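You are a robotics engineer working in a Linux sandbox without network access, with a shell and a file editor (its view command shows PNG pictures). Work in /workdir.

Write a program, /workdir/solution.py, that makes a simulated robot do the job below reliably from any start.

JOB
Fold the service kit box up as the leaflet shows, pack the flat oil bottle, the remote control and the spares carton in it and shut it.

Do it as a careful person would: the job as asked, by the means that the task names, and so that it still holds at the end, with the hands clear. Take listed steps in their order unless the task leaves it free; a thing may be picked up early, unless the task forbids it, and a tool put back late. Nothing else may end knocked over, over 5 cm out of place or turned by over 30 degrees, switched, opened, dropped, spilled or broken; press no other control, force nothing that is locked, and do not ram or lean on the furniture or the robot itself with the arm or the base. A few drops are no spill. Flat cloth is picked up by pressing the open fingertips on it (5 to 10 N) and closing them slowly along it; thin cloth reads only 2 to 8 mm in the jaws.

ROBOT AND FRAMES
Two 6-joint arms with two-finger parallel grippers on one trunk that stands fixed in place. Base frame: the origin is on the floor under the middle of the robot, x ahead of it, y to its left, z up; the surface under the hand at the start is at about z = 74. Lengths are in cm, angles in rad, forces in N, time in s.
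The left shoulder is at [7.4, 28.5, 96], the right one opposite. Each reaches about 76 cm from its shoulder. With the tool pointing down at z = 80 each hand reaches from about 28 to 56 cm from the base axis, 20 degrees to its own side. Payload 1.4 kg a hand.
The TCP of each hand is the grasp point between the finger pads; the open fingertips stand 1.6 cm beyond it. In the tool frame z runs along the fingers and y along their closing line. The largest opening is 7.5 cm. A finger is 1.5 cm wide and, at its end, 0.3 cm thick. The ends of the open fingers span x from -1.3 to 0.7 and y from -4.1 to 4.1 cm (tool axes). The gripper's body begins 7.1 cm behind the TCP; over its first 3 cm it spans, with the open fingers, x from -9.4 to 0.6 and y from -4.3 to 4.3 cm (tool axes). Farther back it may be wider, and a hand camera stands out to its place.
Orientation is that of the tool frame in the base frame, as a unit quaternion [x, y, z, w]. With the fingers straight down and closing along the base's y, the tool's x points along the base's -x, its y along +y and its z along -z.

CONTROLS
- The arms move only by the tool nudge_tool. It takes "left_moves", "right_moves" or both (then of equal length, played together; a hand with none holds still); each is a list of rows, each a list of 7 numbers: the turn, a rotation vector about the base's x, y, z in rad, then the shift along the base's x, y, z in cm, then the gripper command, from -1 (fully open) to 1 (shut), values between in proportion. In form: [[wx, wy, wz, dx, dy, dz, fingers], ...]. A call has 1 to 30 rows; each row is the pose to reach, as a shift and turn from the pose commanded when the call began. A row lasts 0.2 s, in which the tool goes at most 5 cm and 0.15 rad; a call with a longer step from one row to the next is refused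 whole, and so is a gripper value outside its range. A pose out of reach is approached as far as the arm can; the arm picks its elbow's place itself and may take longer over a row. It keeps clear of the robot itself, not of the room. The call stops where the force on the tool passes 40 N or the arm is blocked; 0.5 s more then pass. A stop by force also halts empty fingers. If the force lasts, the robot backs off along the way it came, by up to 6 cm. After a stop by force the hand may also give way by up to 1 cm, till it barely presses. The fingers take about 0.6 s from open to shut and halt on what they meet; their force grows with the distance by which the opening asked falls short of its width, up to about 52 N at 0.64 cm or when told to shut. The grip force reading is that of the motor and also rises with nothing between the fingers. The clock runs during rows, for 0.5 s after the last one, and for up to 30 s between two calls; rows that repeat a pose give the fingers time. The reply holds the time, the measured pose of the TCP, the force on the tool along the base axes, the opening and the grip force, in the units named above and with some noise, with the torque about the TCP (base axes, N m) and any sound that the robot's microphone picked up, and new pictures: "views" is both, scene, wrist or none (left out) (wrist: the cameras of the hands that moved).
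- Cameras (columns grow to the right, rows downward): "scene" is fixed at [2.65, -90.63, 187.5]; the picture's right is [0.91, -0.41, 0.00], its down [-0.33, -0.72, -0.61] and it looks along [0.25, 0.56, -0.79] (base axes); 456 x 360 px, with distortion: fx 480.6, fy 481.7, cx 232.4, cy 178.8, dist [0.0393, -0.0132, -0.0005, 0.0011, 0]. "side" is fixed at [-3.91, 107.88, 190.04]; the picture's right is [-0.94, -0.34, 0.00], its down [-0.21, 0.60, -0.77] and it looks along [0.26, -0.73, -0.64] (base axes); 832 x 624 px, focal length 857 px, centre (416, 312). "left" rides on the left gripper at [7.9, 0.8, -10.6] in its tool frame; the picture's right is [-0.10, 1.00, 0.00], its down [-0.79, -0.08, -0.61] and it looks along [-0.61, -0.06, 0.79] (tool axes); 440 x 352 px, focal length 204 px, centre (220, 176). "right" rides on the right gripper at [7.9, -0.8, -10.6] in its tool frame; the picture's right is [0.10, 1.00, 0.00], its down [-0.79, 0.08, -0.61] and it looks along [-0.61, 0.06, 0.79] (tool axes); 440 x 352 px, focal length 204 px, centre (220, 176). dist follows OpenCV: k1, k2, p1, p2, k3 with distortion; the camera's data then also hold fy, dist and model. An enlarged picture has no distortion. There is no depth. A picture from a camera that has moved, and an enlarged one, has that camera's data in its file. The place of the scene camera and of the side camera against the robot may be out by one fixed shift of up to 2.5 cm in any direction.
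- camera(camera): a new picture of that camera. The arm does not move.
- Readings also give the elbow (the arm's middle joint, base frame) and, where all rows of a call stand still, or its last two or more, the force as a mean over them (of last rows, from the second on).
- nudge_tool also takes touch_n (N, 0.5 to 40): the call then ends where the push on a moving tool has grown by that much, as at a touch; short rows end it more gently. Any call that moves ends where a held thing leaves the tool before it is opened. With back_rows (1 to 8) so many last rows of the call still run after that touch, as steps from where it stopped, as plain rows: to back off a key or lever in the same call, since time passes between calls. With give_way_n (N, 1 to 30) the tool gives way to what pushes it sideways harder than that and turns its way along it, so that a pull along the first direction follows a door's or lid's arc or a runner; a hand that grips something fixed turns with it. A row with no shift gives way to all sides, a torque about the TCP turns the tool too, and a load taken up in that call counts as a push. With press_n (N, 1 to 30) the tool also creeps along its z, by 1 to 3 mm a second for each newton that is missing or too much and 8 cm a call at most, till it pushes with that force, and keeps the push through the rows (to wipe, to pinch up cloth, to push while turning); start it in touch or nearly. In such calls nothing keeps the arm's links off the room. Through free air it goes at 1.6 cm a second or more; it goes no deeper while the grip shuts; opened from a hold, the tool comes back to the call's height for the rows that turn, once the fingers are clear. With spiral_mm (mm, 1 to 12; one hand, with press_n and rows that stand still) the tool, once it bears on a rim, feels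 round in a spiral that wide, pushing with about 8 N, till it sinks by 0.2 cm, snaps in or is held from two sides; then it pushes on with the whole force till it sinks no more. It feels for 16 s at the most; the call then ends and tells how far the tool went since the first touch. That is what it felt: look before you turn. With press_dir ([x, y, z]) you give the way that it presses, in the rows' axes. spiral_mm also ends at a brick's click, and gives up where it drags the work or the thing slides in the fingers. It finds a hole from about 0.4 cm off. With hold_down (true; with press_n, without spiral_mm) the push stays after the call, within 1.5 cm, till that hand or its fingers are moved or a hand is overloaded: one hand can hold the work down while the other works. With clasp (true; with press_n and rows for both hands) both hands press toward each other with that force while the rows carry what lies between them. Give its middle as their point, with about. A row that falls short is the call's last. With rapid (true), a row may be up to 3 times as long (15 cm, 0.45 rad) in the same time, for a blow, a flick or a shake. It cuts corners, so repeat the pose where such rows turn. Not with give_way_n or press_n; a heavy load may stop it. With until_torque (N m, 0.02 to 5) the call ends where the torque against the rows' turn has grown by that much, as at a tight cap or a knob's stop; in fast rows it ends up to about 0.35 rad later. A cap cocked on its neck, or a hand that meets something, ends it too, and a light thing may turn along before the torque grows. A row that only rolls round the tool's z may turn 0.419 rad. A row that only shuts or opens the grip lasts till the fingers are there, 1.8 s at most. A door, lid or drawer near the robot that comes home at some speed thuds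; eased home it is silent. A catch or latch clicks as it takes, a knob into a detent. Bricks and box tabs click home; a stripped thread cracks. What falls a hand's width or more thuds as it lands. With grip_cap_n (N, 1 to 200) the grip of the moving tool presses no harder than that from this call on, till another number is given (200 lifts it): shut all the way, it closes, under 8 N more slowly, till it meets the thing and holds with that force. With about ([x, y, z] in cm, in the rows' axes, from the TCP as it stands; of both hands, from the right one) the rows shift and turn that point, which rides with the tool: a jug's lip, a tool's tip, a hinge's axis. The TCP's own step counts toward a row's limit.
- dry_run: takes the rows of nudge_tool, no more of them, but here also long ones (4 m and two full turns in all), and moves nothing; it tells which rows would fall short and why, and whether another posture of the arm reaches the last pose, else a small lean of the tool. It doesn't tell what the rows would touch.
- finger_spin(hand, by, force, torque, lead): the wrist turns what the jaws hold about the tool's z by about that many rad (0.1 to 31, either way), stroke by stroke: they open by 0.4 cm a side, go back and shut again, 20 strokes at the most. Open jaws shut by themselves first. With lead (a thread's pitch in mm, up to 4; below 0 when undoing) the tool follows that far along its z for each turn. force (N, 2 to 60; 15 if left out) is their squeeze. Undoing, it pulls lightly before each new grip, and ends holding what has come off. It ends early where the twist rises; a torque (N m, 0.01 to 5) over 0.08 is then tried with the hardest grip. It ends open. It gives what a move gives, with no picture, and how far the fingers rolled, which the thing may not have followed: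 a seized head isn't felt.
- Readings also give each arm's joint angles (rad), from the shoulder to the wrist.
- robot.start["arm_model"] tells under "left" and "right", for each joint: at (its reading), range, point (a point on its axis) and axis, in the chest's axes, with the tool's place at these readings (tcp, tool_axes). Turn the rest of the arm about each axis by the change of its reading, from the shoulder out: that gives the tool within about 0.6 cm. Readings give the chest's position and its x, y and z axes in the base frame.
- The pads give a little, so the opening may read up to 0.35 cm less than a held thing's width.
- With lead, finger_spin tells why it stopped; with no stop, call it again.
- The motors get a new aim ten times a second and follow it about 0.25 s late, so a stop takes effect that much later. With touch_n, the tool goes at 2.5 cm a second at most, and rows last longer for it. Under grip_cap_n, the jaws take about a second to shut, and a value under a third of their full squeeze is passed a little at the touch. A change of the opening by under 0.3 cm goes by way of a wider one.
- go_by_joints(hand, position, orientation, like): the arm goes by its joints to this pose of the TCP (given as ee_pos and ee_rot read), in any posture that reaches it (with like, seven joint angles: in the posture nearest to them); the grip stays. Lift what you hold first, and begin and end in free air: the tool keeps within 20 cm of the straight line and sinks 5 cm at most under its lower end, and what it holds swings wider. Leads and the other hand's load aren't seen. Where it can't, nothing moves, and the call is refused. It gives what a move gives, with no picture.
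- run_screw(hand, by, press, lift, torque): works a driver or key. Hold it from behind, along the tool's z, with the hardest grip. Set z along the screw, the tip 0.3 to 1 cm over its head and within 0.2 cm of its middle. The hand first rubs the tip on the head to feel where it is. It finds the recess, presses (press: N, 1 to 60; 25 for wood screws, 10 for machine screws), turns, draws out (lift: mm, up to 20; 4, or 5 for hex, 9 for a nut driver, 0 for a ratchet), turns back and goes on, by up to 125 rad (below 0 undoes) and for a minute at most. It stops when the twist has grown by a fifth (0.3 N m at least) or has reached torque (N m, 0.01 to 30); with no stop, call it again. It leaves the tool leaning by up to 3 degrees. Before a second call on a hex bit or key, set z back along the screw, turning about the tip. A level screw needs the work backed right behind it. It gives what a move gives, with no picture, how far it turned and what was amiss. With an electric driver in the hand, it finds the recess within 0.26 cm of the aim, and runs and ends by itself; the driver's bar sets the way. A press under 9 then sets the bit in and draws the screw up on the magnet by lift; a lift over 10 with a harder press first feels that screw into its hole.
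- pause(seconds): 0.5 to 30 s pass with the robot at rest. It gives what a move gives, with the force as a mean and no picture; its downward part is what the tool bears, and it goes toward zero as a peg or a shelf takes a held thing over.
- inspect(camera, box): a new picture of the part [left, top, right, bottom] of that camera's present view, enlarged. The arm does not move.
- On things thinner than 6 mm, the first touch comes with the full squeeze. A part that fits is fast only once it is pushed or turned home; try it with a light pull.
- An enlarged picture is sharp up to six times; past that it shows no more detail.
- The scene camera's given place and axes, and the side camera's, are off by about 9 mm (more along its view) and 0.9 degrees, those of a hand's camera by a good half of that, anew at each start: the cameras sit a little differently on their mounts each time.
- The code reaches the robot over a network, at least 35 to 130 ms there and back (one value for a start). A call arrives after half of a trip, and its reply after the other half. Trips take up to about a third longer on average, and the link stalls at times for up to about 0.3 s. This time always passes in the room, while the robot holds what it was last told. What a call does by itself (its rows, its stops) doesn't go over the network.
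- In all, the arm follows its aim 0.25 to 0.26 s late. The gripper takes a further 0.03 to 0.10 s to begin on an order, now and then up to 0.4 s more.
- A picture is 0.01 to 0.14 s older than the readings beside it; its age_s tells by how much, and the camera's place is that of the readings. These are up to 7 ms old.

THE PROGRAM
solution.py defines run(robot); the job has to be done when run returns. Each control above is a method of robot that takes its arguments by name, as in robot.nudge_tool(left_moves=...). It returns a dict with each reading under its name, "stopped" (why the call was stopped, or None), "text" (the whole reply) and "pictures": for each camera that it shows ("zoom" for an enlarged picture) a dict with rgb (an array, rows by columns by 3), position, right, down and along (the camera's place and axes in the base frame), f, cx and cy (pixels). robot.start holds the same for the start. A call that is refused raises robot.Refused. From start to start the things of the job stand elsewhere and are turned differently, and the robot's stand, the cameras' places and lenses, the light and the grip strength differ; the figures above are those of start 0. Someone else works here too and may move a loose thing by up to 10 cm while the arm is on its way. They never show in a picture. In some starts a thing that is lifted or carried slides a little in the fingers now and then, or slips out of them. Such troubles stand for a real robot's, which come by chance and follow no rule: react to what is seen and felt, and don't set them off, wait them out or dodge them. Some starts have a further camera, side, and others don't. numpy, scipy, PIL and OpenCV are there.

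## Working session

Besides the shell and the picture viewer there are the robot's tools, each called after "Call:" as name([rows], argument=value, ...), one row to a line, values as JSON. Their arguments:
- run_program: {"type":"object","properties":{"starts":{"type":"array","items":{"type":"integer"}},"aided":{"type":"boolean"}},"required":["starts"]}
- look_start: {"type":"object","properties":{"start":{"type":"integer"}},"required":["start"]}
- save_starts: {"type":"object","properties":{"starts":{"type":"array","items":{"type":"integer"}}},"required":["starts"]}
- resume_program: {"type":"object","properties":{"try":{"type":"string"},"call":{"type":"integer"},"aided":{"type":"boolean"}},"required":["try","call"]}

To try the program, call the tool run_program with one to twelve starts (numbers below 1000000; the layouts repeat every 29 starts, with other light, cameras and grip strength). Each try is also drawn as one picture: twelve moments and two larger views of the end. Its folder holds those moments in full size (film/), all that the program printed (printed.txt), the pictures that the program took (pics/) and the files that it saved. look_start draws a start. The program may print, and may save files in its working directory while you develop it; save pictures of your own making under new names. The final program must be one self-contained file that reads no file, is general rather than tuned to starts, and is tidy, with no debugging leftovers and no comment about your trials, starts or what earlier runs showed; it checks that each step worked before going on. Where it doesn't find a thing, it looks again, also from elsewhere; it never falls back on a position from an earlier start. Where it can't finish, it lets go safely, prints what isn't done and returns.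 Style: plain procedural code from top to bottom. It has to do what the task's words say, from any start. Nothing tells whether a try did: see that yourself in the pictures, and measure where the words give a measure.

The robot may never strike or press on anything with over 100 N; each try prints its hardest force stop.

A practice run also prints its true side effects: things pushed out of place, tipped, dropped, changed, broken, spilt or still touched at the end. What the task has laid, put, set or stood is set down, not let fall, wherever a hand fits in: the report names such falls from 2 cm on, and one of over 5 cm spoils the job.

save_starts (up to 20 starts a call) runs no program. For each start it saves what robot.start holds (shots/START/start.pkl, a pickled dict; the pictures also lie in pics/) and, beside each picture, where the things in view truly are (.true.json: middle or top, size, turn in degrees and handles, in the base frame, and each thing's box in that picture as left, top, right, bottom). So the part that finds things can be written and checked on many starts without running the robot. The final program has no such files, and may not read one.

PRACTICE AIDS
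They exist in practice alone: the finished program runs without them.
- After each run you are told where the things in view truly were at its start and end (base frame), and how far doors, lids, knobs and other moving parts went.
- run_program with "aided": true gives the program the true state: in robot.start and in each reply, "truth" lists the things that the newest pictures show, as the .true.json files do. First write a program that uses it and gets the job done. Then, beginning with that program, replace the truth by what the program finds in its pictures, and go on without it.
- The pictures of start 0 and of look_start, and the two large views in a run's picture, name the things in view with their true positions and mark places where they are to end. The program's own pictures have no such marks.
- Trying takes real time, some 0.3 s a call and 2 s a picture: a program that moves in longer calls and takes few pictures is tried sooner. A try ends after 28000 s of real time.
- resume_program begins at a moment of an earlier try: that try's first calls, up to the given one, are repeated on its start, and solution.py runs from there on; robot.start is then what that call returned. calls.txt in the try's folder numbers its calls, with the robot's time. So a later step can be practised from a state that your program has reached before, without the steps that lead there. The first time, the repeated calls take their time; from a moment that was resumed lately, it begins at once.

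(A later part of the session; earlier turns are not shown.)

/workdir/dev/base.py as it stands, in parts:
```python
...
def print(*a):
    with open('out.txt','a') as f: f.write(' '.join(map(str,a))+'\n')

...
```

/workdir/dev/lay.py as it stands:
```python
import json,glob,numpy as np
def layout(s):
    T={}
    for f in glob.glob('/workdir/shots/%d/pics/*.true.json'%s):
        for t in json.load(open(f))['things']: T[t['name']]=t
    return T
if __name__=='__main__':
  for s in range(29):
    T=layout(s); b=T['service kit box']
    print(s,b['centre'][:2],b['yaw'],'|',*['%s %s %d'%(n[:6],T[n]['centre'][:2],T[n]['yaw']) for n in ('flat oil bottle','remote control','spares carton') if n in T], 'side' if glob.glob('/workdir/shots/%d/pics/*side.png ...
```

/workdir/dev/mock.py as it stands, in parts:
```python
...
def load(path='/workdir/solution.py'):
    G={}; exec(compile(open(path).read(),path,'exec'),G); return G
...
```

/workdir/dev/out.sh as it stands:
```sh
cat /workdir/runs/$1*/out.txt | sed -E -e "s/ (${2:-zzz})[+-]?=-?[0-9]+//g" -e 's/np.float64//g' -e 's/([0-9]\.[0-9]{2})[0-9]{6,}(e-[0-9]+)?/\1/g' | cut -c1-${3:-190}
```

View /workdir/tmp/a.png

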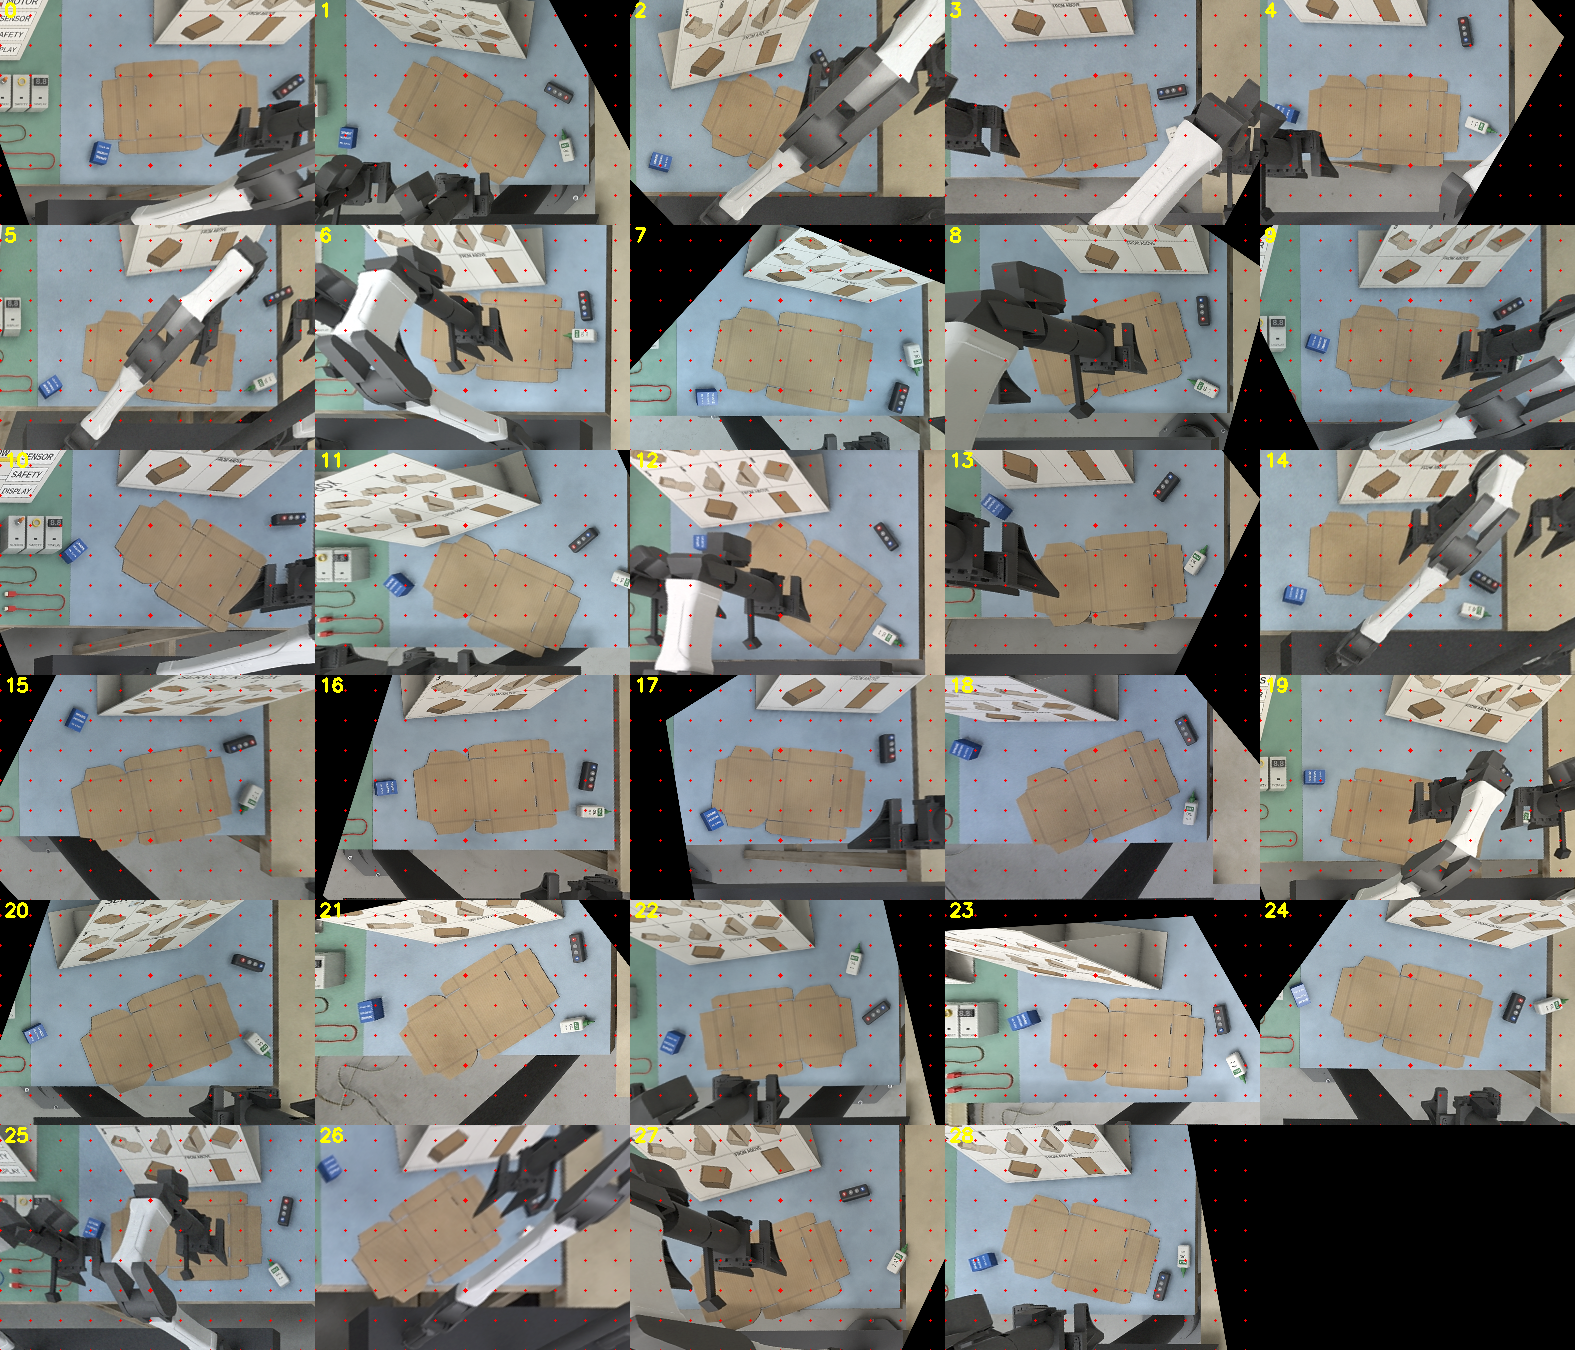

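```bash
cd /workdir && for n in 035 036; do echo == $n; sh dev/out.sh $n 'zzz' 200 | grep -E "ear |stand|peek|high|push|pinch|,8\.[0-9] miss|,[89]\.[0-9] miss|Trace" | head -40; done; cat dev/e29.py dev/e30.py; cat dev/e26.py
```

```text
== 035
[89] push side+ right (-3, -0.2, (0.45), -1) hold [-4.   3.   0.3] [-0.14 -0.21 -0.97]
[109]  R 12.8,-3.0,9.3 miss 0.21,0.15,0.33 tilt -11,26 w 6.48 0N f 0.0,0.0,0.0 F -3.0,-1.2,-0.4 side+=90 ear+=-23 rear+=-23 side-=88 ear-=-14 rear-=-14
[111] ear ear+ right (0, (1.80), 0.2) hold [0.  0.  0.3] [ 0.17 -0.18 -0.97]
[129]  R 6.9,-10.0,9.0 miss 0.24,0.38,0.11 tilt -4,10 w 0.0 46N f 0.0,0.0,0.0 F 0.0,0.4,0.2 side+=84 ear+=77 rear+=-23 side-=88 ear-=-14 rear-=-14
[130] ear ear- right (0.3, (-0.89), 0.2) hold [0.  2.  0.3] [-0.   -0.34 -0.94]
[143] Traceback (most recent call last):
    push(hand, [pose(hand, *option, a, 0, 1.5) for a in (8, 24, 40, 58, 78, 100, 120, angle, angle)], most=6, views=V)
  File "solution.py", line 731, in push
== 036
[131] high [(1.9), (2.4), (2.3)] [-0.12  0.14  0.53]
[131] ear ear- right (0.25, (1.80), 0.25) hold [-0.   6.   0.3] [ 0.04 -0.03 -1.  ]
[148]  R -6.9,-10.1,9.0 miss 0.35,0.21,0.06 tilt 2,20 w 0.0 45N f 0.0,0.0,0.0 F 1.0,0.4,-1.0 side+=84 ear+=77 rear+=-23 side-=78 ear-=78 rear-=-14
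[149] high [(1.7), (2.2), (2.3)] [ 0.16 -0.46  0.27]
[149] ear rear+ left (0.65, (-1.2), -0.5) hold [-0.  -2.   0.3] [ 0.04  0.03 -1.  ]
[166]  L 7.1,10.1,9.2 miss 0.17,0.32,-0.53 tilt 25,-43 w 0.0 42N f 0.0,0.0,0.0 F -0.6,0.3,-1.0 side+=81 ear+=77 rear+=80 side-=78 ear-=78
[167] high [(1.3), (1.5), (2.3)] [-0.15 -0.05  0.54]
[167] ear rear- left (0.45, (-1.8), -0.25) hold [-0.  -2.   0.3] [ 0.04  0.03 -1.  ]
[184]  L -7.4,10.1,9.5 miss 0.21,0.20,-0.27 tilt 14,-27 w 0.0 41N f 0.0,0.0,0.0 F -0.4,-0.6,-0.2 side+=81 ear+=77 rear+=80 side-=78 ear-=78 rear-=76
[186] pinch inner right (0, (-1.11), -1)
[197] push front right (0, -0.2, (1.11), -1) hold [-3.   5.   0.3] [-0.13 -0.21 -0.97]
[212]  R -0.0,-11.0,8.6 miss -0.14,-0.43,0.16 tilt -0,11 w 6.48 1N f 0.5,1.7,0.6 F -1.5,-2.7,1.2 front=58 top=10 inner=18 side+=82 ear+=83 rear+=80 side-=78 ear-=81 rear-=76
[213]  R -0.0,-8.0,8.8 miss -0.05,0.25,0.36 tilt 0,12 w 6.48 0N f 0.5,2.5,0.8 F -4.0,-2.7,-0.1 front=83 top=8 inner=16 side+=82 ear+=88 rear+=80 side-=78 ear-=88 rear-=76
[214]  R -0.0,-8.0,8.8 miss -0.07,0.24,0.34 tilt 0,12 w 6.48 0N f 0.6,2.3,-0.2 F -2.2,-2.6,1.7 front=83 top=8 inner=16 side+=82 ear+=88 rear+=80 side-=78 ear-=88 rear-=76
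[226]  R -0.0,-7.5,8.1 miss -0.14,1.73,0.39 tilt -0,19 w 5.54 0N f 0.7,4.2,-5.3 F -2.9,-0.8,3.7 front=84 top=11 inner=42 side+=80 ear+=88 rear+=80 side-=78 ear-=88 rear-=76
[232] Traceback (most recent call last):
    push(hand, goals[1:], views=V)
  File "solution.py", line 726, in push
    raise Trouble('the %s hand was stopped while pushing' % hand)
<run_path>.Trouble: the right hand was stopped while pushing
def main(robot):
    axis, out = box_dir(-1, 0), box_dir(0, -1)
    P = lambda y, z, tilt, w, f=(0, 0): aim(on_box(0, y, z), askew(axis, out, tilt * DEG, 0, -1), w, 1, box_dir(0, *f))
    trace('right')
    for tilt, z, up in ((8, 0.9, 0), (16, 0.9, 4), (25, 0.9, 4)):
        k = 4.2 * np.sin(tilt * DEG)
        move(step=.5, still=2, right=P(-5.3, z + .2, tilt, 3.0 + k, (2, 0)), views=V); trace('right')
        for y in (-6.0, -6.6, -7.3):
            move(step=.5, still=3, right=P(y, z, tilt, max(y + 8.3 + k - .9, 0), (2, up)), views=V); trace('right')
        if deg('inner') > 75 or things(S['reply'])['inner']['now'] > 75: break
    peek()
    move(step=.5, still=3, right=P(-7.3, z, 0, 0, (1, 0)), views=V); trace('right')
    move(still=2, right={'w': 3, 'f': np.zeros(3)}, views=V); trace('right')
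    move(right=above('right', S['goal']['right'], 11), views=V); trace('right')
    peek()
def main(robot):
    axis, out = box_dir(-1, 0), box_dir(0, -1)
    P = lambda y, z, tilt, w, f=(0, 0): aim(on_box(0, y, z), askew(axis, out, tilt * DEG, 0, -1), w, 1, box_dir(0, *f))
    trace('right')
    for cap in (24, 18, 14, 11, 9, 7):
        move(step=.5, still=6, right={'w': 0, 'f': box_dir(0, 1, -3)}, grip_cap_n=cap, views=V); trace('right', cap)
    for cap, down in ((10, 8), (14, 14), (20, 20), (12, 20), (8, 20), (16, 20)):
        move(step=.5, still=6, right={'w': 0, 'f': box_dir(0, 1, -down)}, grip_cap_n=cap, views=V); trace('right', cap)
    peek()
    move(still=2, right={'w': 3, 'f': np.zeros(3)}, views=V); trace('right')
    move(right=above('right', S['goal']['right'], 11), views=V); trace('right')
    peek()
def main(robot):
    sync(call('camera',camera='side')); say(hinges(S['reply']))
    let_go('left')
    for name in ('ear-','rear+','rear-'):
        turn_ear(name,135,3)
        sync()
    sync(call('camera',camera='side')); say(hinges(S['reply']))
    pinch_up('inner', (-2, 0, 2)); sync()
    push_over('front', (-2,0,2), base_spots((-3,0,3),(-1,1,3,5),0,0), 92, 1); sync()
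    roll_front()
    withdraw(); peek()
```

```bash
cd /workdir && sh dev/out.sh 053 'front|top|inner' 170 | head -32; for n in 038 039 040; do echo == $n;  sh dev/out.sh $n 'rear' 200 | cut -c1-200; done
```

```text
[275] [74.27] [0.74 0.78 0.02] [39.44 -5.92  0.01]
[275] high [(1.6), (1.9), (2.3)] [ 1.76 -6.19  0.28]
[275] ear rear+ left (0.25, (-1.8), -0.5) hold [ 0.  -2.   0.3] [ 0.21  0.14 -0.97]
[282]  L 6.5,9.2,3.0 miss -0.13,-0.29,-0.28 tilt -5,-32 w 0.0 42N f -0.3,-1.5,0.0 F 0.8,-0.7,-1.0 side+=90 ear+=90 rear+=82 side-=90 ear-=90 rear-=76 box [38.7, -6.7, 74.
[283]  L 6.2,7.8,3.0 miss 0.22,-0.18,-0.02 tilt -4,-33 w 0.0 41N f 0.2,-0.6,0.8 F -0.9,1.2,0.4 side+=90 ear+=90 rear+=106 side-=90 ear-=90 rear-=76
[284]  L 6.5,6.4,3.0 miss 0.60,0.04,0.30 tilt -3,-33 w 0.0 41N f 0.4,0.1,1.2 F -2.8,1.8,0.0 side+=90 ear+=90 rear+=127 side-=90 ear-=90 rear-=76
[285]  L 7.2,5.3,3.0 miss 0.41,0.07,0.08 tilt -4,-33 w 0.0 41N f 0.3,0.1,0.8 F -2.5,2.4,1.1 side+=90 ear+=90 rear+=145 side-=90 ear-=90 rear-=76
[286]  L 8.0,4.6,3.0 miss 0.02,0.39,-0.04 tilt -5,-32 w 0.0 41N f 0.2,0.3,0.8 F -3.7,2.3,1.2 side+=90 ear+=90 rear+=154 side-=90 ear-=90 rear-=76
[287]  L 8.0,4.6,3.0 miss 0.02,0.40,-0.04 tilt -5,-32 w 0.0 42N f 0.3,-0.4,0.4 F -3.2,4.3,1.4 side+=90 ear+=90 rear+=154 side-=90 ear-=90 rear-=76
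[289]  L 6.4,9.1,9.0 miss 0.21,0.19,-0.63 tilt -4,-32 w 0.0 41N f 0.0,0.0,0.0 F -1.4,0.5,-1.5 side+=90 ear+=90 rear+=92 side-=90 ear-=90 rear-=76
[290] high [(1.6), (1.9), (2.0)] [-0.06 -0.06  0.55]
[290] ear rear- left (0.45, (-1.8), -0.25) hold [ 0.  -2.   0.3] [ 0.04  0.03 -1.  ]
[297]  L -6.5,9.2,3.0 miss 0.47,-0.37,0.14 tilt 7,-30 w 0.0 41N f 0.3,-1.5,-0.0 F -0.8,0.3,1.2 side+=90 ear+=90 rear+=92 side-=90 ear-=90 rear-=82 box [38.8, -6.7, 74.1] 
[298]  L -6.2,7.8,3.0 miss -0.12,-0.04,-0.02 tilt 5,-30 w 0.0 41N f -0.7,-0.4,0.8 F -1.0,0.5,1.1 side+=90 ear+=90 rear+=92 side-=90 ear-=90 rear-=98
[299]  L -6.5,6.4,3.0 miss -0.41,0.05,-0.01 tilt 5,-30 w 0.0 41N f -1.1,-0.1,1.0 F -1.3,2.5,0.0 side+=90 ear+=90 rear+=92 side-=90 ear-=90 rear-=118
[300]  L -7.0,5.4,3.0 miss -0.22,0.02,-0.04 tilt 5,-30 w 0.0 41N f -1.1,-0.0,0.6 F 0.5,1.7,0.2 side+=90 ear+=90 rear+=92 side-=90 ear-=90 rear-=133
[301]  L -7.7,4.7,3.0 miss -0.40,0.40,-0.41 tilt 4,-29 w 0.0 41N f -1.1,0.2,0.5 F 1.4,-1.1,-0.4 side+=90 ear+=90 rear+=92 side-=90 ear-=90 rear-=147
[302]  L -7.7,4.7,3.0 miss -0.40,0.36,-0.40 tilt 5,-29 w 0.0 41N f -0.9,-0.1,0.8 F 0.1,0.4,-0.6 side+=90 ear+=90 rear+=92 side-=90 ear-=90 rear-=148
[304]  L -6.4,9.1,9.0 miss 0.23,0.07,-0.19 tilt 7,-29 w 0.0 41N f 0.0,0.0,0.0 F 1.4,0.2,-1.1 side+=90 ear+=90 rear+=92 side-=90 ear-=90 rear-=88
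[305] stroke wing- left [21, 0, -1] 22 inside 2.2 rests 0.1
[313]  L -8.5,21.0,0.2 miss -0.19,-0.24,-0.10 tilt 2,-0 w 6.14 15N f 1.5,-0.0,-21.0 F -3.1,-0.9,21.6 rear+=92 side-=90 ear-=90 rear-=88 wing-=1 box [38.7, -6.7, 74.2] 0.0
[314]  L -7.5,21.0,0.3 miss -0.23,-0.20,-0.21 tilt -6,0 w 6.08 11N f 1.5,-0.0,-21.0 F -3.2,-0.6,20.5 rear+=92 side-=90 ear-=90 rear-=88 wing-=14
[315]  L -7.5,21.0,0.3 miss 0.32,-0.10,-0.43 tilt -13,-0 w 4.68 0N f 1.5,-0.0,-21.0 F -1.2,0.4,18.7 rear+=92 side-=90 ear-=90 rear-=88 wing-=6 box [38.6, -6.7, 74.2] 0.0 
[316]  L -7.5,21.0,0.3 miss 0.88,-0.16,-0.87 tilt -20,-0 w 1.86 0N f 1.5,-0.0,-21.0 F -1.1,0.6,16.4 rear+=92 side-=90 ear-=90 rear-=88 wing-=6 box [38.5, -6.8, 74.2] 0.0 
[318]  L -7.5,21.0,7.3 miss 0.08,0.00,-0.10 tilt -10,-0 w 7.48 0N f 0.0,0.0,0.0 F -0.3,0.6,-0.3 rear+=92 side-=90 ear-=90 rear-=88 wing-=6 box [38.5, -6.7, 74.2] 0.0 t0
[318] stroke wing- left [21, 0, -1] 22 inside 2.2 rests 5.5
[324]  L -8.5,21.0,0.2 miss -0.25,0.02,-0.14 tilt 2,0 w 6.04 13N f 1.5,-0.0,-21.0 F -2.9,0.1,21.8 rear+=92 side-=90 ear-=90 rear-=88 wing-=6 box [38.4, -6.8, 74.2] 0.0 t0
[325]  L -7.5,21.0,0.3 miss -0.23,0.04,-0.21 tilt -6,0 w 5.96 9N f 1.5,-0.0,-21.0 F -3.3,0.0,21.3 rear+=92 side-=90 ear-=90 rear-=88 wing-=18
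[326]  L -7.5,21.0,0.3 miss -0.19,0.12,-0.27 tilt -14,1 w 5.8 10N f 1.5,-0.0,-21.0 F -3.1,0.2,20.7 rear+=92 side-=90 ear-=90 rear-=88 wing-=32 box [38.4, -6.7, 74.2] 0.0 
[327]  L -7.5,21.0,0.3 miss -0.68,0.27,-0.50 tilt -24,0 w 4.82 7N f 1.5,-0.0,-21.0 F -3.0,0.0,19.3 rear+=92 side-=90 ear-=90 rear-=88 wing-=42 box [38.4, -6.8, 74.2] 0.0 
[329]  L -7.5,21.0,7.3 miss 0.01,-0.09,-0.03 tilt -10,-0 w 7.5 0N f 0.0,0.0,0.0 F 0.0,0.1,-0.7 rear+=91 side-=90 ear-=90 rear-=88 wing-=18 box [38.6, -6.8, 74.1] -1.0 t0
[329] stroke wing- left [21, (-1.11), -1] 30 inside 2.76 rests 18.4
== 038
[218] stand side+ right (-2, 0.03, (0.15), -1)
[221]  R 8.6,-2.0,0.3 miss 0.16,-0.29,0.18 tilt 1,8 w 5.02 0N f 0.0,0.0,-10.0 F -1.5,-0.4,11.3 front=44 top=1 inner=9 side+=82 ear+=78 side-=78 ear-=78 box [41.2, -8.1, 74.1] -11.0 t0
[222]  R 8.6,-2.0,0.3 miss 0.67,-0.22,0.05 tilt 2,9 w 1.98 0N f 0.0,0.0,-10.0 F 2.1,0.1,7.1 front=41 top=1 inner=9 side+=86 ear+=83 side-=78 ear-=78 box [41.4, -8.2, 74.1] -11.0 t0
[224]  R 8.6,-2.0,8.3 miss 0.04,-0.47,-0.09 tilt 1,8 w 4.48 0N f 0.0,0.0,0.0 F 0.3,0.1,-1.1 front=41 top=1 inner=9 side+=90 ear+=86 side-=78 ear-=78 box [41.2, -8.1, 74.1] -11.0 t0
[224] stand side- right (0, 0.03, (1.11), 1)
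[226]  R -8.6,0.0,0.3 miss 0.29,-0.02,0.16 tilt -2,-0 w 5.0 0N f 0.0,0.0,-10.0 F 0.2,-0.4,11.1 front=41 top=1 inner=9 side+=90 ear+=86 side-=78 ear-=78
[227]  R -8.6,0.0,0.3 miss -0.31,-0.14,0.09 tilt -4,-1 w 1.92 6N f 0.0,0.0,-10.0 F -3.1,-0.4,11.9 front=40 top=1 inner=9 side+=89 ear+=86 side-=92 ear-=89 box [41.0, -8.1, 74.1] -11.0 t0
[229]  R -8.6,0.0,8.3 miss 0.34,-0.10,0.07 tilt -2,0 w 4.48 0N f 0.0,0.0,0.0 F 0.7,1.4,-1.4 front=40 top=1 inner=9 side+=89 ear+=85 side-=88 ear-=84 box [41.3, -8.1, 74.1] -11.0 t0
[230] front=40 top=1 inner=9 side+=89 ear+=85 side-=88 ear-=84
[230] roll right (0, (-1.11), -1) hold [-3.   7.   0.3] [ 0.04 -0.03 -1.  ]
[234]  L -3.0,7.0,0.3 miss 0.06,-0.02,-0.25 tilt 3,-2 w 0.0 42N f 0.0,0.0,-22.0 F 0.5,-0.2,24.8 front=40 top=1 side+=89 ear+=85 side-=88 ear-=84
[236]  R 0.0,-17.3,5.4 miss -0.07,-0.08,-0.06 tilt -0,25 w 2.04 0N f 0.0,0.0,0.0 F 0.4,0.8,0.5 front=40 top=1 inner=9 side+=89 ear+=85 side-=88 ear-=84
[237]  R 0.0,-14.0,5.4 miss -0.07,-0.25,-0.07 tilt -0,25 w 2.04 0N f 0.0,0.0,0.0 F -1.1,-1.0,-0.4 front=48 top=2 inner=9 side+=88 ear+=86 side-=86 ear-=84
[238]  R -0.0,-10.2,7.7 miss -0.01,0.04,-0.12 tilt -0,22 w 2.92 0N f 0.0,1.8,-0.1 F -0.7,-1.3,-1.8 front=76 top=2 inner=9 side+=88 ear+=88 side-=85 ear-=88
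[239]  R -0.0,-7.3,8.1 miss 0.04,0.03,-0.08 tilt 0,16 w 5.52 0N f 0.0,3.1,-0.8 F -1.8,-2.9,-0.3 front=90 top=8 inner=15 side+=88 ear+=90 side-=85 ear-=90
[240]  R -0.0,-5.8,7.9 miss -0.04,-0.34,-0.37 tilt -0,15 w 5.52 0N f 0.0,4.1,-3.6 F -2.2,-5.4,3.3 front=91 top=22 inner=22 side+=88 ear+=90 side-=85 ear-=91
[241]  R -0.0,-4.5,6.6 miss -0.01,-0.50,-0.62 tilt 0,14 w 5.52 0N f -0.0,3.2,-5.7 F -1.9,-4.3,4.3 front=91 top=53 inner=22 side+=88 ear+=90 side-=86 ear-=94
[242]  R -0.0,-4.2,5.1 miss 0.19,-0.25,-0.48 tilt 1,14 w 5.54 0N f -0.1,2.8,-6.4 F 0.0,-1.9,5.8 front=91 top=78 inner=22 side+=89 ear+=90 side-=88 ear-=95
[243]  R -0.0,-4.4,3.6 miss 0.06,0.05,-0.04 tilt 0,15 w 4.02 1N f -0.3,2.7,-5.6 F 0.1,-1.6,5.7 front=90 top=92 inner=21 side+=90 ear+=90 side-=90 ear-=93
[244]  R -0.0,-4.9,2.7 miss 0.03,0.02,0.19 tilt 0,12 w 3.26 6N f -0.3,3.2,-5.5 F -1.1,-3.0,6.6 front=90 top=98 inner=30 side+=90 ear+=90 side-=90 ear-=91
[245]  R -0.0,-5.7,2.1 miss 0.02,0.16,0.39 tilt 0,7 w 2.68 4N f -0.3,3.3,-3.9 F -2.2,-4.2,5.2 front=90 top=98 inner=44 side+=90 ear+=90 side-=90 ear-=90
[246]  R 0.0,-6.6,1.7 miss -0.00,0.20,0.53 tilt -0,3 w 1.9 17N f -0.3,3.3,-2.6 F -2.4,-5.0,5.6 front=90 top=97 inner=59 side+=90 ear+=90 side-=90 ear-=90
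[247]  R 0.0,-7.3,1.6 miss 0.05,0.50,0.62 tilt -0,2 w 1.84 50N f -0.2,3.3,-2.5 F -3.5,-6.5,5.0 front=90 top=97 inner=60 side+=90 ear+=90 side-=90 ear-=90
[248]  R 0.0,-7.3,1.6 miss 0.03,0.48,0.63 tilt -0,2 w 1.8 48N f -0.2,3.3,-2.5 F -2.0,-6.6,4.8 front=89 top=97 inner=60 side+=90 ear+=90 side-=90 ear-=90
[249]  peek front=89 top=97 inner=60 side+=90 ear+=90 side-=90 ear-=90
[250]  R 0.0,-7.3,1.6 miss 0.26,0.66,0.55 tilt 0,2 w 2.78 2N f 0.0,0.0,0.0 F 0.1,0.2,2.0 front=88 top=94 inner=51 side+=90 ear+=90 side-=90 ear-=90
[251]  R 0.0,-7.3,12.6 miss -0.07,-0.15,-0.00 tilt 0,-0 w 3.0 0N f 0.0,0.0,0.0 F -1.5,-1.9,-1.1 front=52 top=56 inner=32 side+=90 ear+=87 side-=88 ear-=86
[254]  peek front=52 top=56 inner=32 ear+=87 side-=88 ear-=86
== 039
[245]  R -0.0,-5.7,2.1 miss 0.02,0.16,0.39 tilt 0,7 w 2.68 4N f -0.3,3.3,-3.9 F -2.7,-5.2,5.2 front=90 top=98 inner=44 side+=90 ear+=90 side-=90 ear-=90 box [41.3, -8.1, 74.1] -11.0 t0
[246]  R 0.0,-5.3,1.1 miss 0.12,0.22,0.57 tilt -0,-7 w 3.42 6N f -0.0,2.0,0.0 F -2.0,-3.2,2.3 front=90 top=97 inner=46 side+=90 ear+=90 side-=90 ear-=90
[247]  R 0.0,-6.0,0.9 miss 0.09,-0.41,0.95 tilt -1,-8 w 2.1 14N f -0.0,2.0,0.0 F -1.6,-6.7,5.9 front=91 top=83 inner=79 side+=90 ear+=92 side-=90 ear-=92 box [41.4, -8.0, 74.1] -11.0 t0
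[248]  R 0.0,-6.6,0.9 miss 0.09,-0.16,1.07 tilt -1,-7 w 1.54 18N f -0.0,2.0,0.0 F 0.6,-3.9,3.8 front=91 top=71 inner=99 side+=90 ear+=92 side-=90 ear-=92 box [41.4, -8.0, 74.2] -11.0 t0
[249]  R 0.0,-7.3,0.9 miss 0.20,-0.00,1.18 tilt -1,-7 w 1.0 36N f -0.0,2.0,0.0 F 0.7,-3.1,4.2 front=90 top=68 inner=112 back=1 side+=90 ear+=90 side-=90 ear-=90
[250]  peek front=90 top=68 inner=112 back=1 side+=90 ear+=90 side-=90 ear-=90
[251]  R 0.0,-7.3,0.9 miss 0.22,-0.27,1.07 tilt 0,-0 w 0.84 53N f -0.0,1.0,0.0 F 3.5,0.0,3.8 front=90 top=65 inner=114 side+=90 ear+=90 side-=90 ear-=90 box [41.4, -8.0, 74.1] -11.0 t0
[252]  R 0.0,-7.3,0.9 miss 0.52,0.09,0.88 tilt 1,1 w 3.0 0N f 0.0,0.0,0.0 F -0.3,0.6,1.5 front=87 top=70 inner=84 side+=90 ear+=89 side-=90 ear-=90
[253]  R 0.0,-7.3,11.9 miss 0.07,-0.46,0.01 tilt 0,-0 w 2.98 0N f 0.0,0.0,0.0 F -0.4,0.3,-1.2 front=52 top=55 inner=63 side+=90 ear+=87 side-=88 ear-=86
[254]  peek front=52 top=55 inner=63 side+=90 ear+=87 side-=88 ear-=86
== 040
[249]  R 0.0,-7.3,0.9 miss 0.20,-0.00,1.18 tilt -1,-7 w 1.0 37N f -0.0,2.0,0.0 F 0.4,-3.2,4.3 front=90 top=68 inner=112 back=1 side+=90 side-=90 box [41.4, -8.0, 74.2] -11.0 t0
[250] 24 R 0.0,-7.3,0.9 miss 0.22,-0.04,1.08 tilt -0,-7 w 1.04 25N f -0.0,1.0,-3.0 F 1.6,-2.2,6.8 front=90 top=68 inner=112 side+=90 side-=90 box [41.4, -8.0, 74.1] -11.0 t0
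[251] 18 R 0.0,-7.3,0.9 miss 0.22,-0.04,1.08 tilt -0,-7 w 1.04 18N f -0.0,1.0,-3.0 F 1.9,-1.9,6.9 front=90 top=69 inner=111 side+=90 side-=90
[252] 14 R 0.0,-7.3,0.9 miss 0.20,-0.05,1.04 tilt -0,-7 w 1.04 18N f -0.0,1.0,-3.0 F 1.8,-1.8,6.6 front=90 top=69 inner=111 side+=90 side-=90
[253] 11 R 0.0,-7.3,0.9 miss 0.20,-0.05,1.04 tilt -0,-7 w 1.06 12N f -0.0,1.0,-3.0 F 1.4,-1.4,6.5 front=90 top=69 inner=111 side+=90 side-=90
[254] 9 R 0.0,-7.3,0.9 miss 0.21,-0.07,1.04 tilt -0,-7 w 1.06 13N f -0.0,1.0,-3.0 F 1.1,-1.2,6.7 front=90 top=69 inner=111 side+=90 side-=90
[255] 7 R 0.0,-7.3,0.9 miss 0.25,0.00,1.07 tilt -0,-7 w 1.08 8N f -0.0,1.0,-3.0 F -0.6,-1.8,4.9 front=90 top=72 inner=109 side+=90 side-=90
[256] 10 R 0.0,-7.3,0.9 miss 0.29,0.01,1.07 tilt 0,-7 w 1.1 8N f -0.0,1.0,-8.0 F -0.4,-1.5,9.6 front=90 top=78 inner=102 side+=90 side-=90
[257] NOTE ['heard: click, click']
[257] 14 R 0.0,-7.3,0.9 miss 0.34,0.00,0.85 tilt 0,-7 w 1.1 12N f -0.0,1.0,-14.0 F -0.8,-2.4,15.1 front=90 top=79 inner=101 side+=90 side-=90
[258] 20 R 0.0,-7.3,0.9 miss 0.47,0.09,0.54 tilt 1,-7 w 1.08 17N f -0.0,1.0,-20.0 F -1.1,-3.1,21.1 front=90 top=80 inner=101 side+=90 side-=90 box [41.4, -7.9, 74.1] -11.0 t0
[259] 12 R 0.0,-7.3,0.9 miss 0.44,0.05,-0.30 tilt 1,-7 w 1.12 14N f -0.0,1.0,-20.0 F -0.8,-3.3,18.3 front=90 top=80 inner=101 side+=90 side-=90
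[260] 8 R 0.0,-7.3,0.9 miss 0.49,0.08,-0.54 tilt 1,-7 w 1.16 8N f -0.0,1.0,-20.0 F -0.7,-2.6,17.0 front=90 top=80 inner=100 side+=90 side-=90
[261] 16 R 0.0,-7.3,0.9 miss 0.50,0.02,-0.58 tilt 1,-7 w 1.12 15N f -0.0,1.0,-20.0 F -1.8,-3.4,17.8 front=90 top=80 inner=100 side+=90 side-=90
[262]  peek front=90 top=80 inner=100 side+=90 ear+=90 side-=90 ear-=90
[263]  R 0.0,-7.3,0.9 miss 0.17,-0.60,-0.19 tilt 0,-9 w 3.0 0N f 0.0,0.0,0.0 F 0.2,-0.1,-1.0 front=90 top=80 inner=99 side+=90 ear+=90 side-=90 ear-=90
[264]  R 0.0,-7.3,11.9 miss 0.40,-0.55,0.13 tilt 0,-8 w 3.0 0N f 0.0,0.0,0.0 F 0.1,0.1,-0.7 front=90 top=80 inner=99 side+=90 ear+=90 side-=90 ear-=90
[265]  peek front=90 top=80 inner=99 side+=90 ear+=90 side-=90 ear-=90
```

```bash
cd /workdir && cat > tmp/park.py <<'E'
import sys; sys.path.insert(0,'/workdir/dev')
from mock import load
from lay import layout
import numpy as np, cv2
G=load(); P=G['PANELS']
EDGE=[23,23,21,25,31,23,25,21,22,22,27,19,17,30,25,31,27,28,29,23,23,33,23,18,28,22,31,17,25]
def R(a): return np.array([[np.cos(a),-np.sin(a)],[np.sin(a),np.cos(a)]])
def draw(m,pts): cv2.fillPoly(m,[np.int32((np.array(pts)+[0,80])*4)],1)
for s in range(29):
    T=layout(s); b=T['service kit box']; p0=np.array([*b['centre'][:2],np.radians(b['yaw'])]); flip=abs(b['yaw'])>90
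    out=[]
    for ys in (-13,-10,-7,-4,-1):
        t=np.array([np.clip(EDGE[s]+14,36,41.5),-ys if flip else ys,np.pi*np.round(p0[2]/np.pi)])
        m=np.zeros((640,400),'u1')
        for k in np.linspace(0,1,12):
            p=p0+k*(t-p0)
            for n in P: draw(m,np.array(P[n][3])@R(p[2]).T+p[:2])
        for poly in ([(-5,-22),(5,-22),(5,35),(-5,35)],[(-17,-15),(17,-15),(17,26),(-17,26)]): draw(m,np.array(poly)@R(t[2]).T+t[:2])
        D=cv2.distanceTransform(1-m,cv2.DIST_L2,5)/4; o=''
        for n,c in (('flat oil bottle','B'),('remote control','R'),('spares carton','C')):
            x=T[n]; w,l=x['size'][:2]; q=np.array([(a*w/2,bb*l/2) for a in (-1,0,1) for bb in (-1,-.5,0,.5,1)])@R(np.radians(x['yaw'])).T+x['centre'][:2]
            q=np.int32((q+[0,80])*4); d=D[q[:,1],q[:,0]].min()
            if d<0.5: o+=c
        out.append('%4s'%o)
    print(s,b['centre'][:2],b['yaw'],'|'.join(out))
E
python3 tmp/park.py
```

```text
0 [48.9, -0.1] -176.0    C|   C|   C|   C|   C
1 [47.8, 7.6] 152.0     |    |    |   B|   B
2 [40.8, -7.7] -23.0    B|    |    |    |    
3 [46.6, -1.6] 11.0   BR|  BR|  BR|   B|    
4 [46.8, 1.0] -4.0    B|   B|   B|   B|   B
5 [44.8, -10.8] -5.0    B|   B|    |   C|   C
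6 [48.4, -14.9] -3.0    B|   B|  BC|  BC|  BC
7 [41.3, -7.9] -10.0    R|   C|   C|   C|   C
8 [46.2, -12.2] 16.0    B|   B|    |   C|   C
9 [41.1, -7.5] -7.0   BR|   B|    |   C|   C
10 [45.5, -19.4] -30.0     |    |    |   C|   C
11 [33.7, -17.7] -24.0    C|   C|   C|   C|   C
12 [39.0, -18.0] -34.0     |    |    |   C|   C
13 [41.3, -12.5] 5.0    B|   B|    |    |    
14 [47.6, -1.7] -3.0   BR|  BR|  BR|  BR| BRC
15 [47.0, -3.3] 10.0    B|   B|   B|   B|   B
16 [49.7, -14.3] 5.0     |    |   C|   C|   C
17 [45.3, -8.2] -7.0   BC|   C|   C|   C|   C
18 [47.5, -9.7] 22.0    B|   B|    |    |    
19 [38.1, 8.0] 169.0     |    |    |   B|   B
20 [43.0, -7.5] 20.0    B|   B|   B|    |    
21 [51.2, -11.6] 32.0    B|   C|   C|   C|   C
22 [41.1, 8.3] -173.0    C|   C|    |   R|   R
23 [38.4, -16.5] -4.0     |   C|   C|   C|   C
24 [46.2, -6.3] -14.0    R|   R|   R|    |    
25 [50.3, -16.5] 1.0     |   C|   C|   C|   C
26 [52.7, 5.4] 33.0   BR|  BR|  BR|   B|   B
27 [37.8, -1.9] 20.0    B|    |    |    |    
28 [44.3, -2.1] -14.0   BR|  BR|  BR|   R|  RC
```

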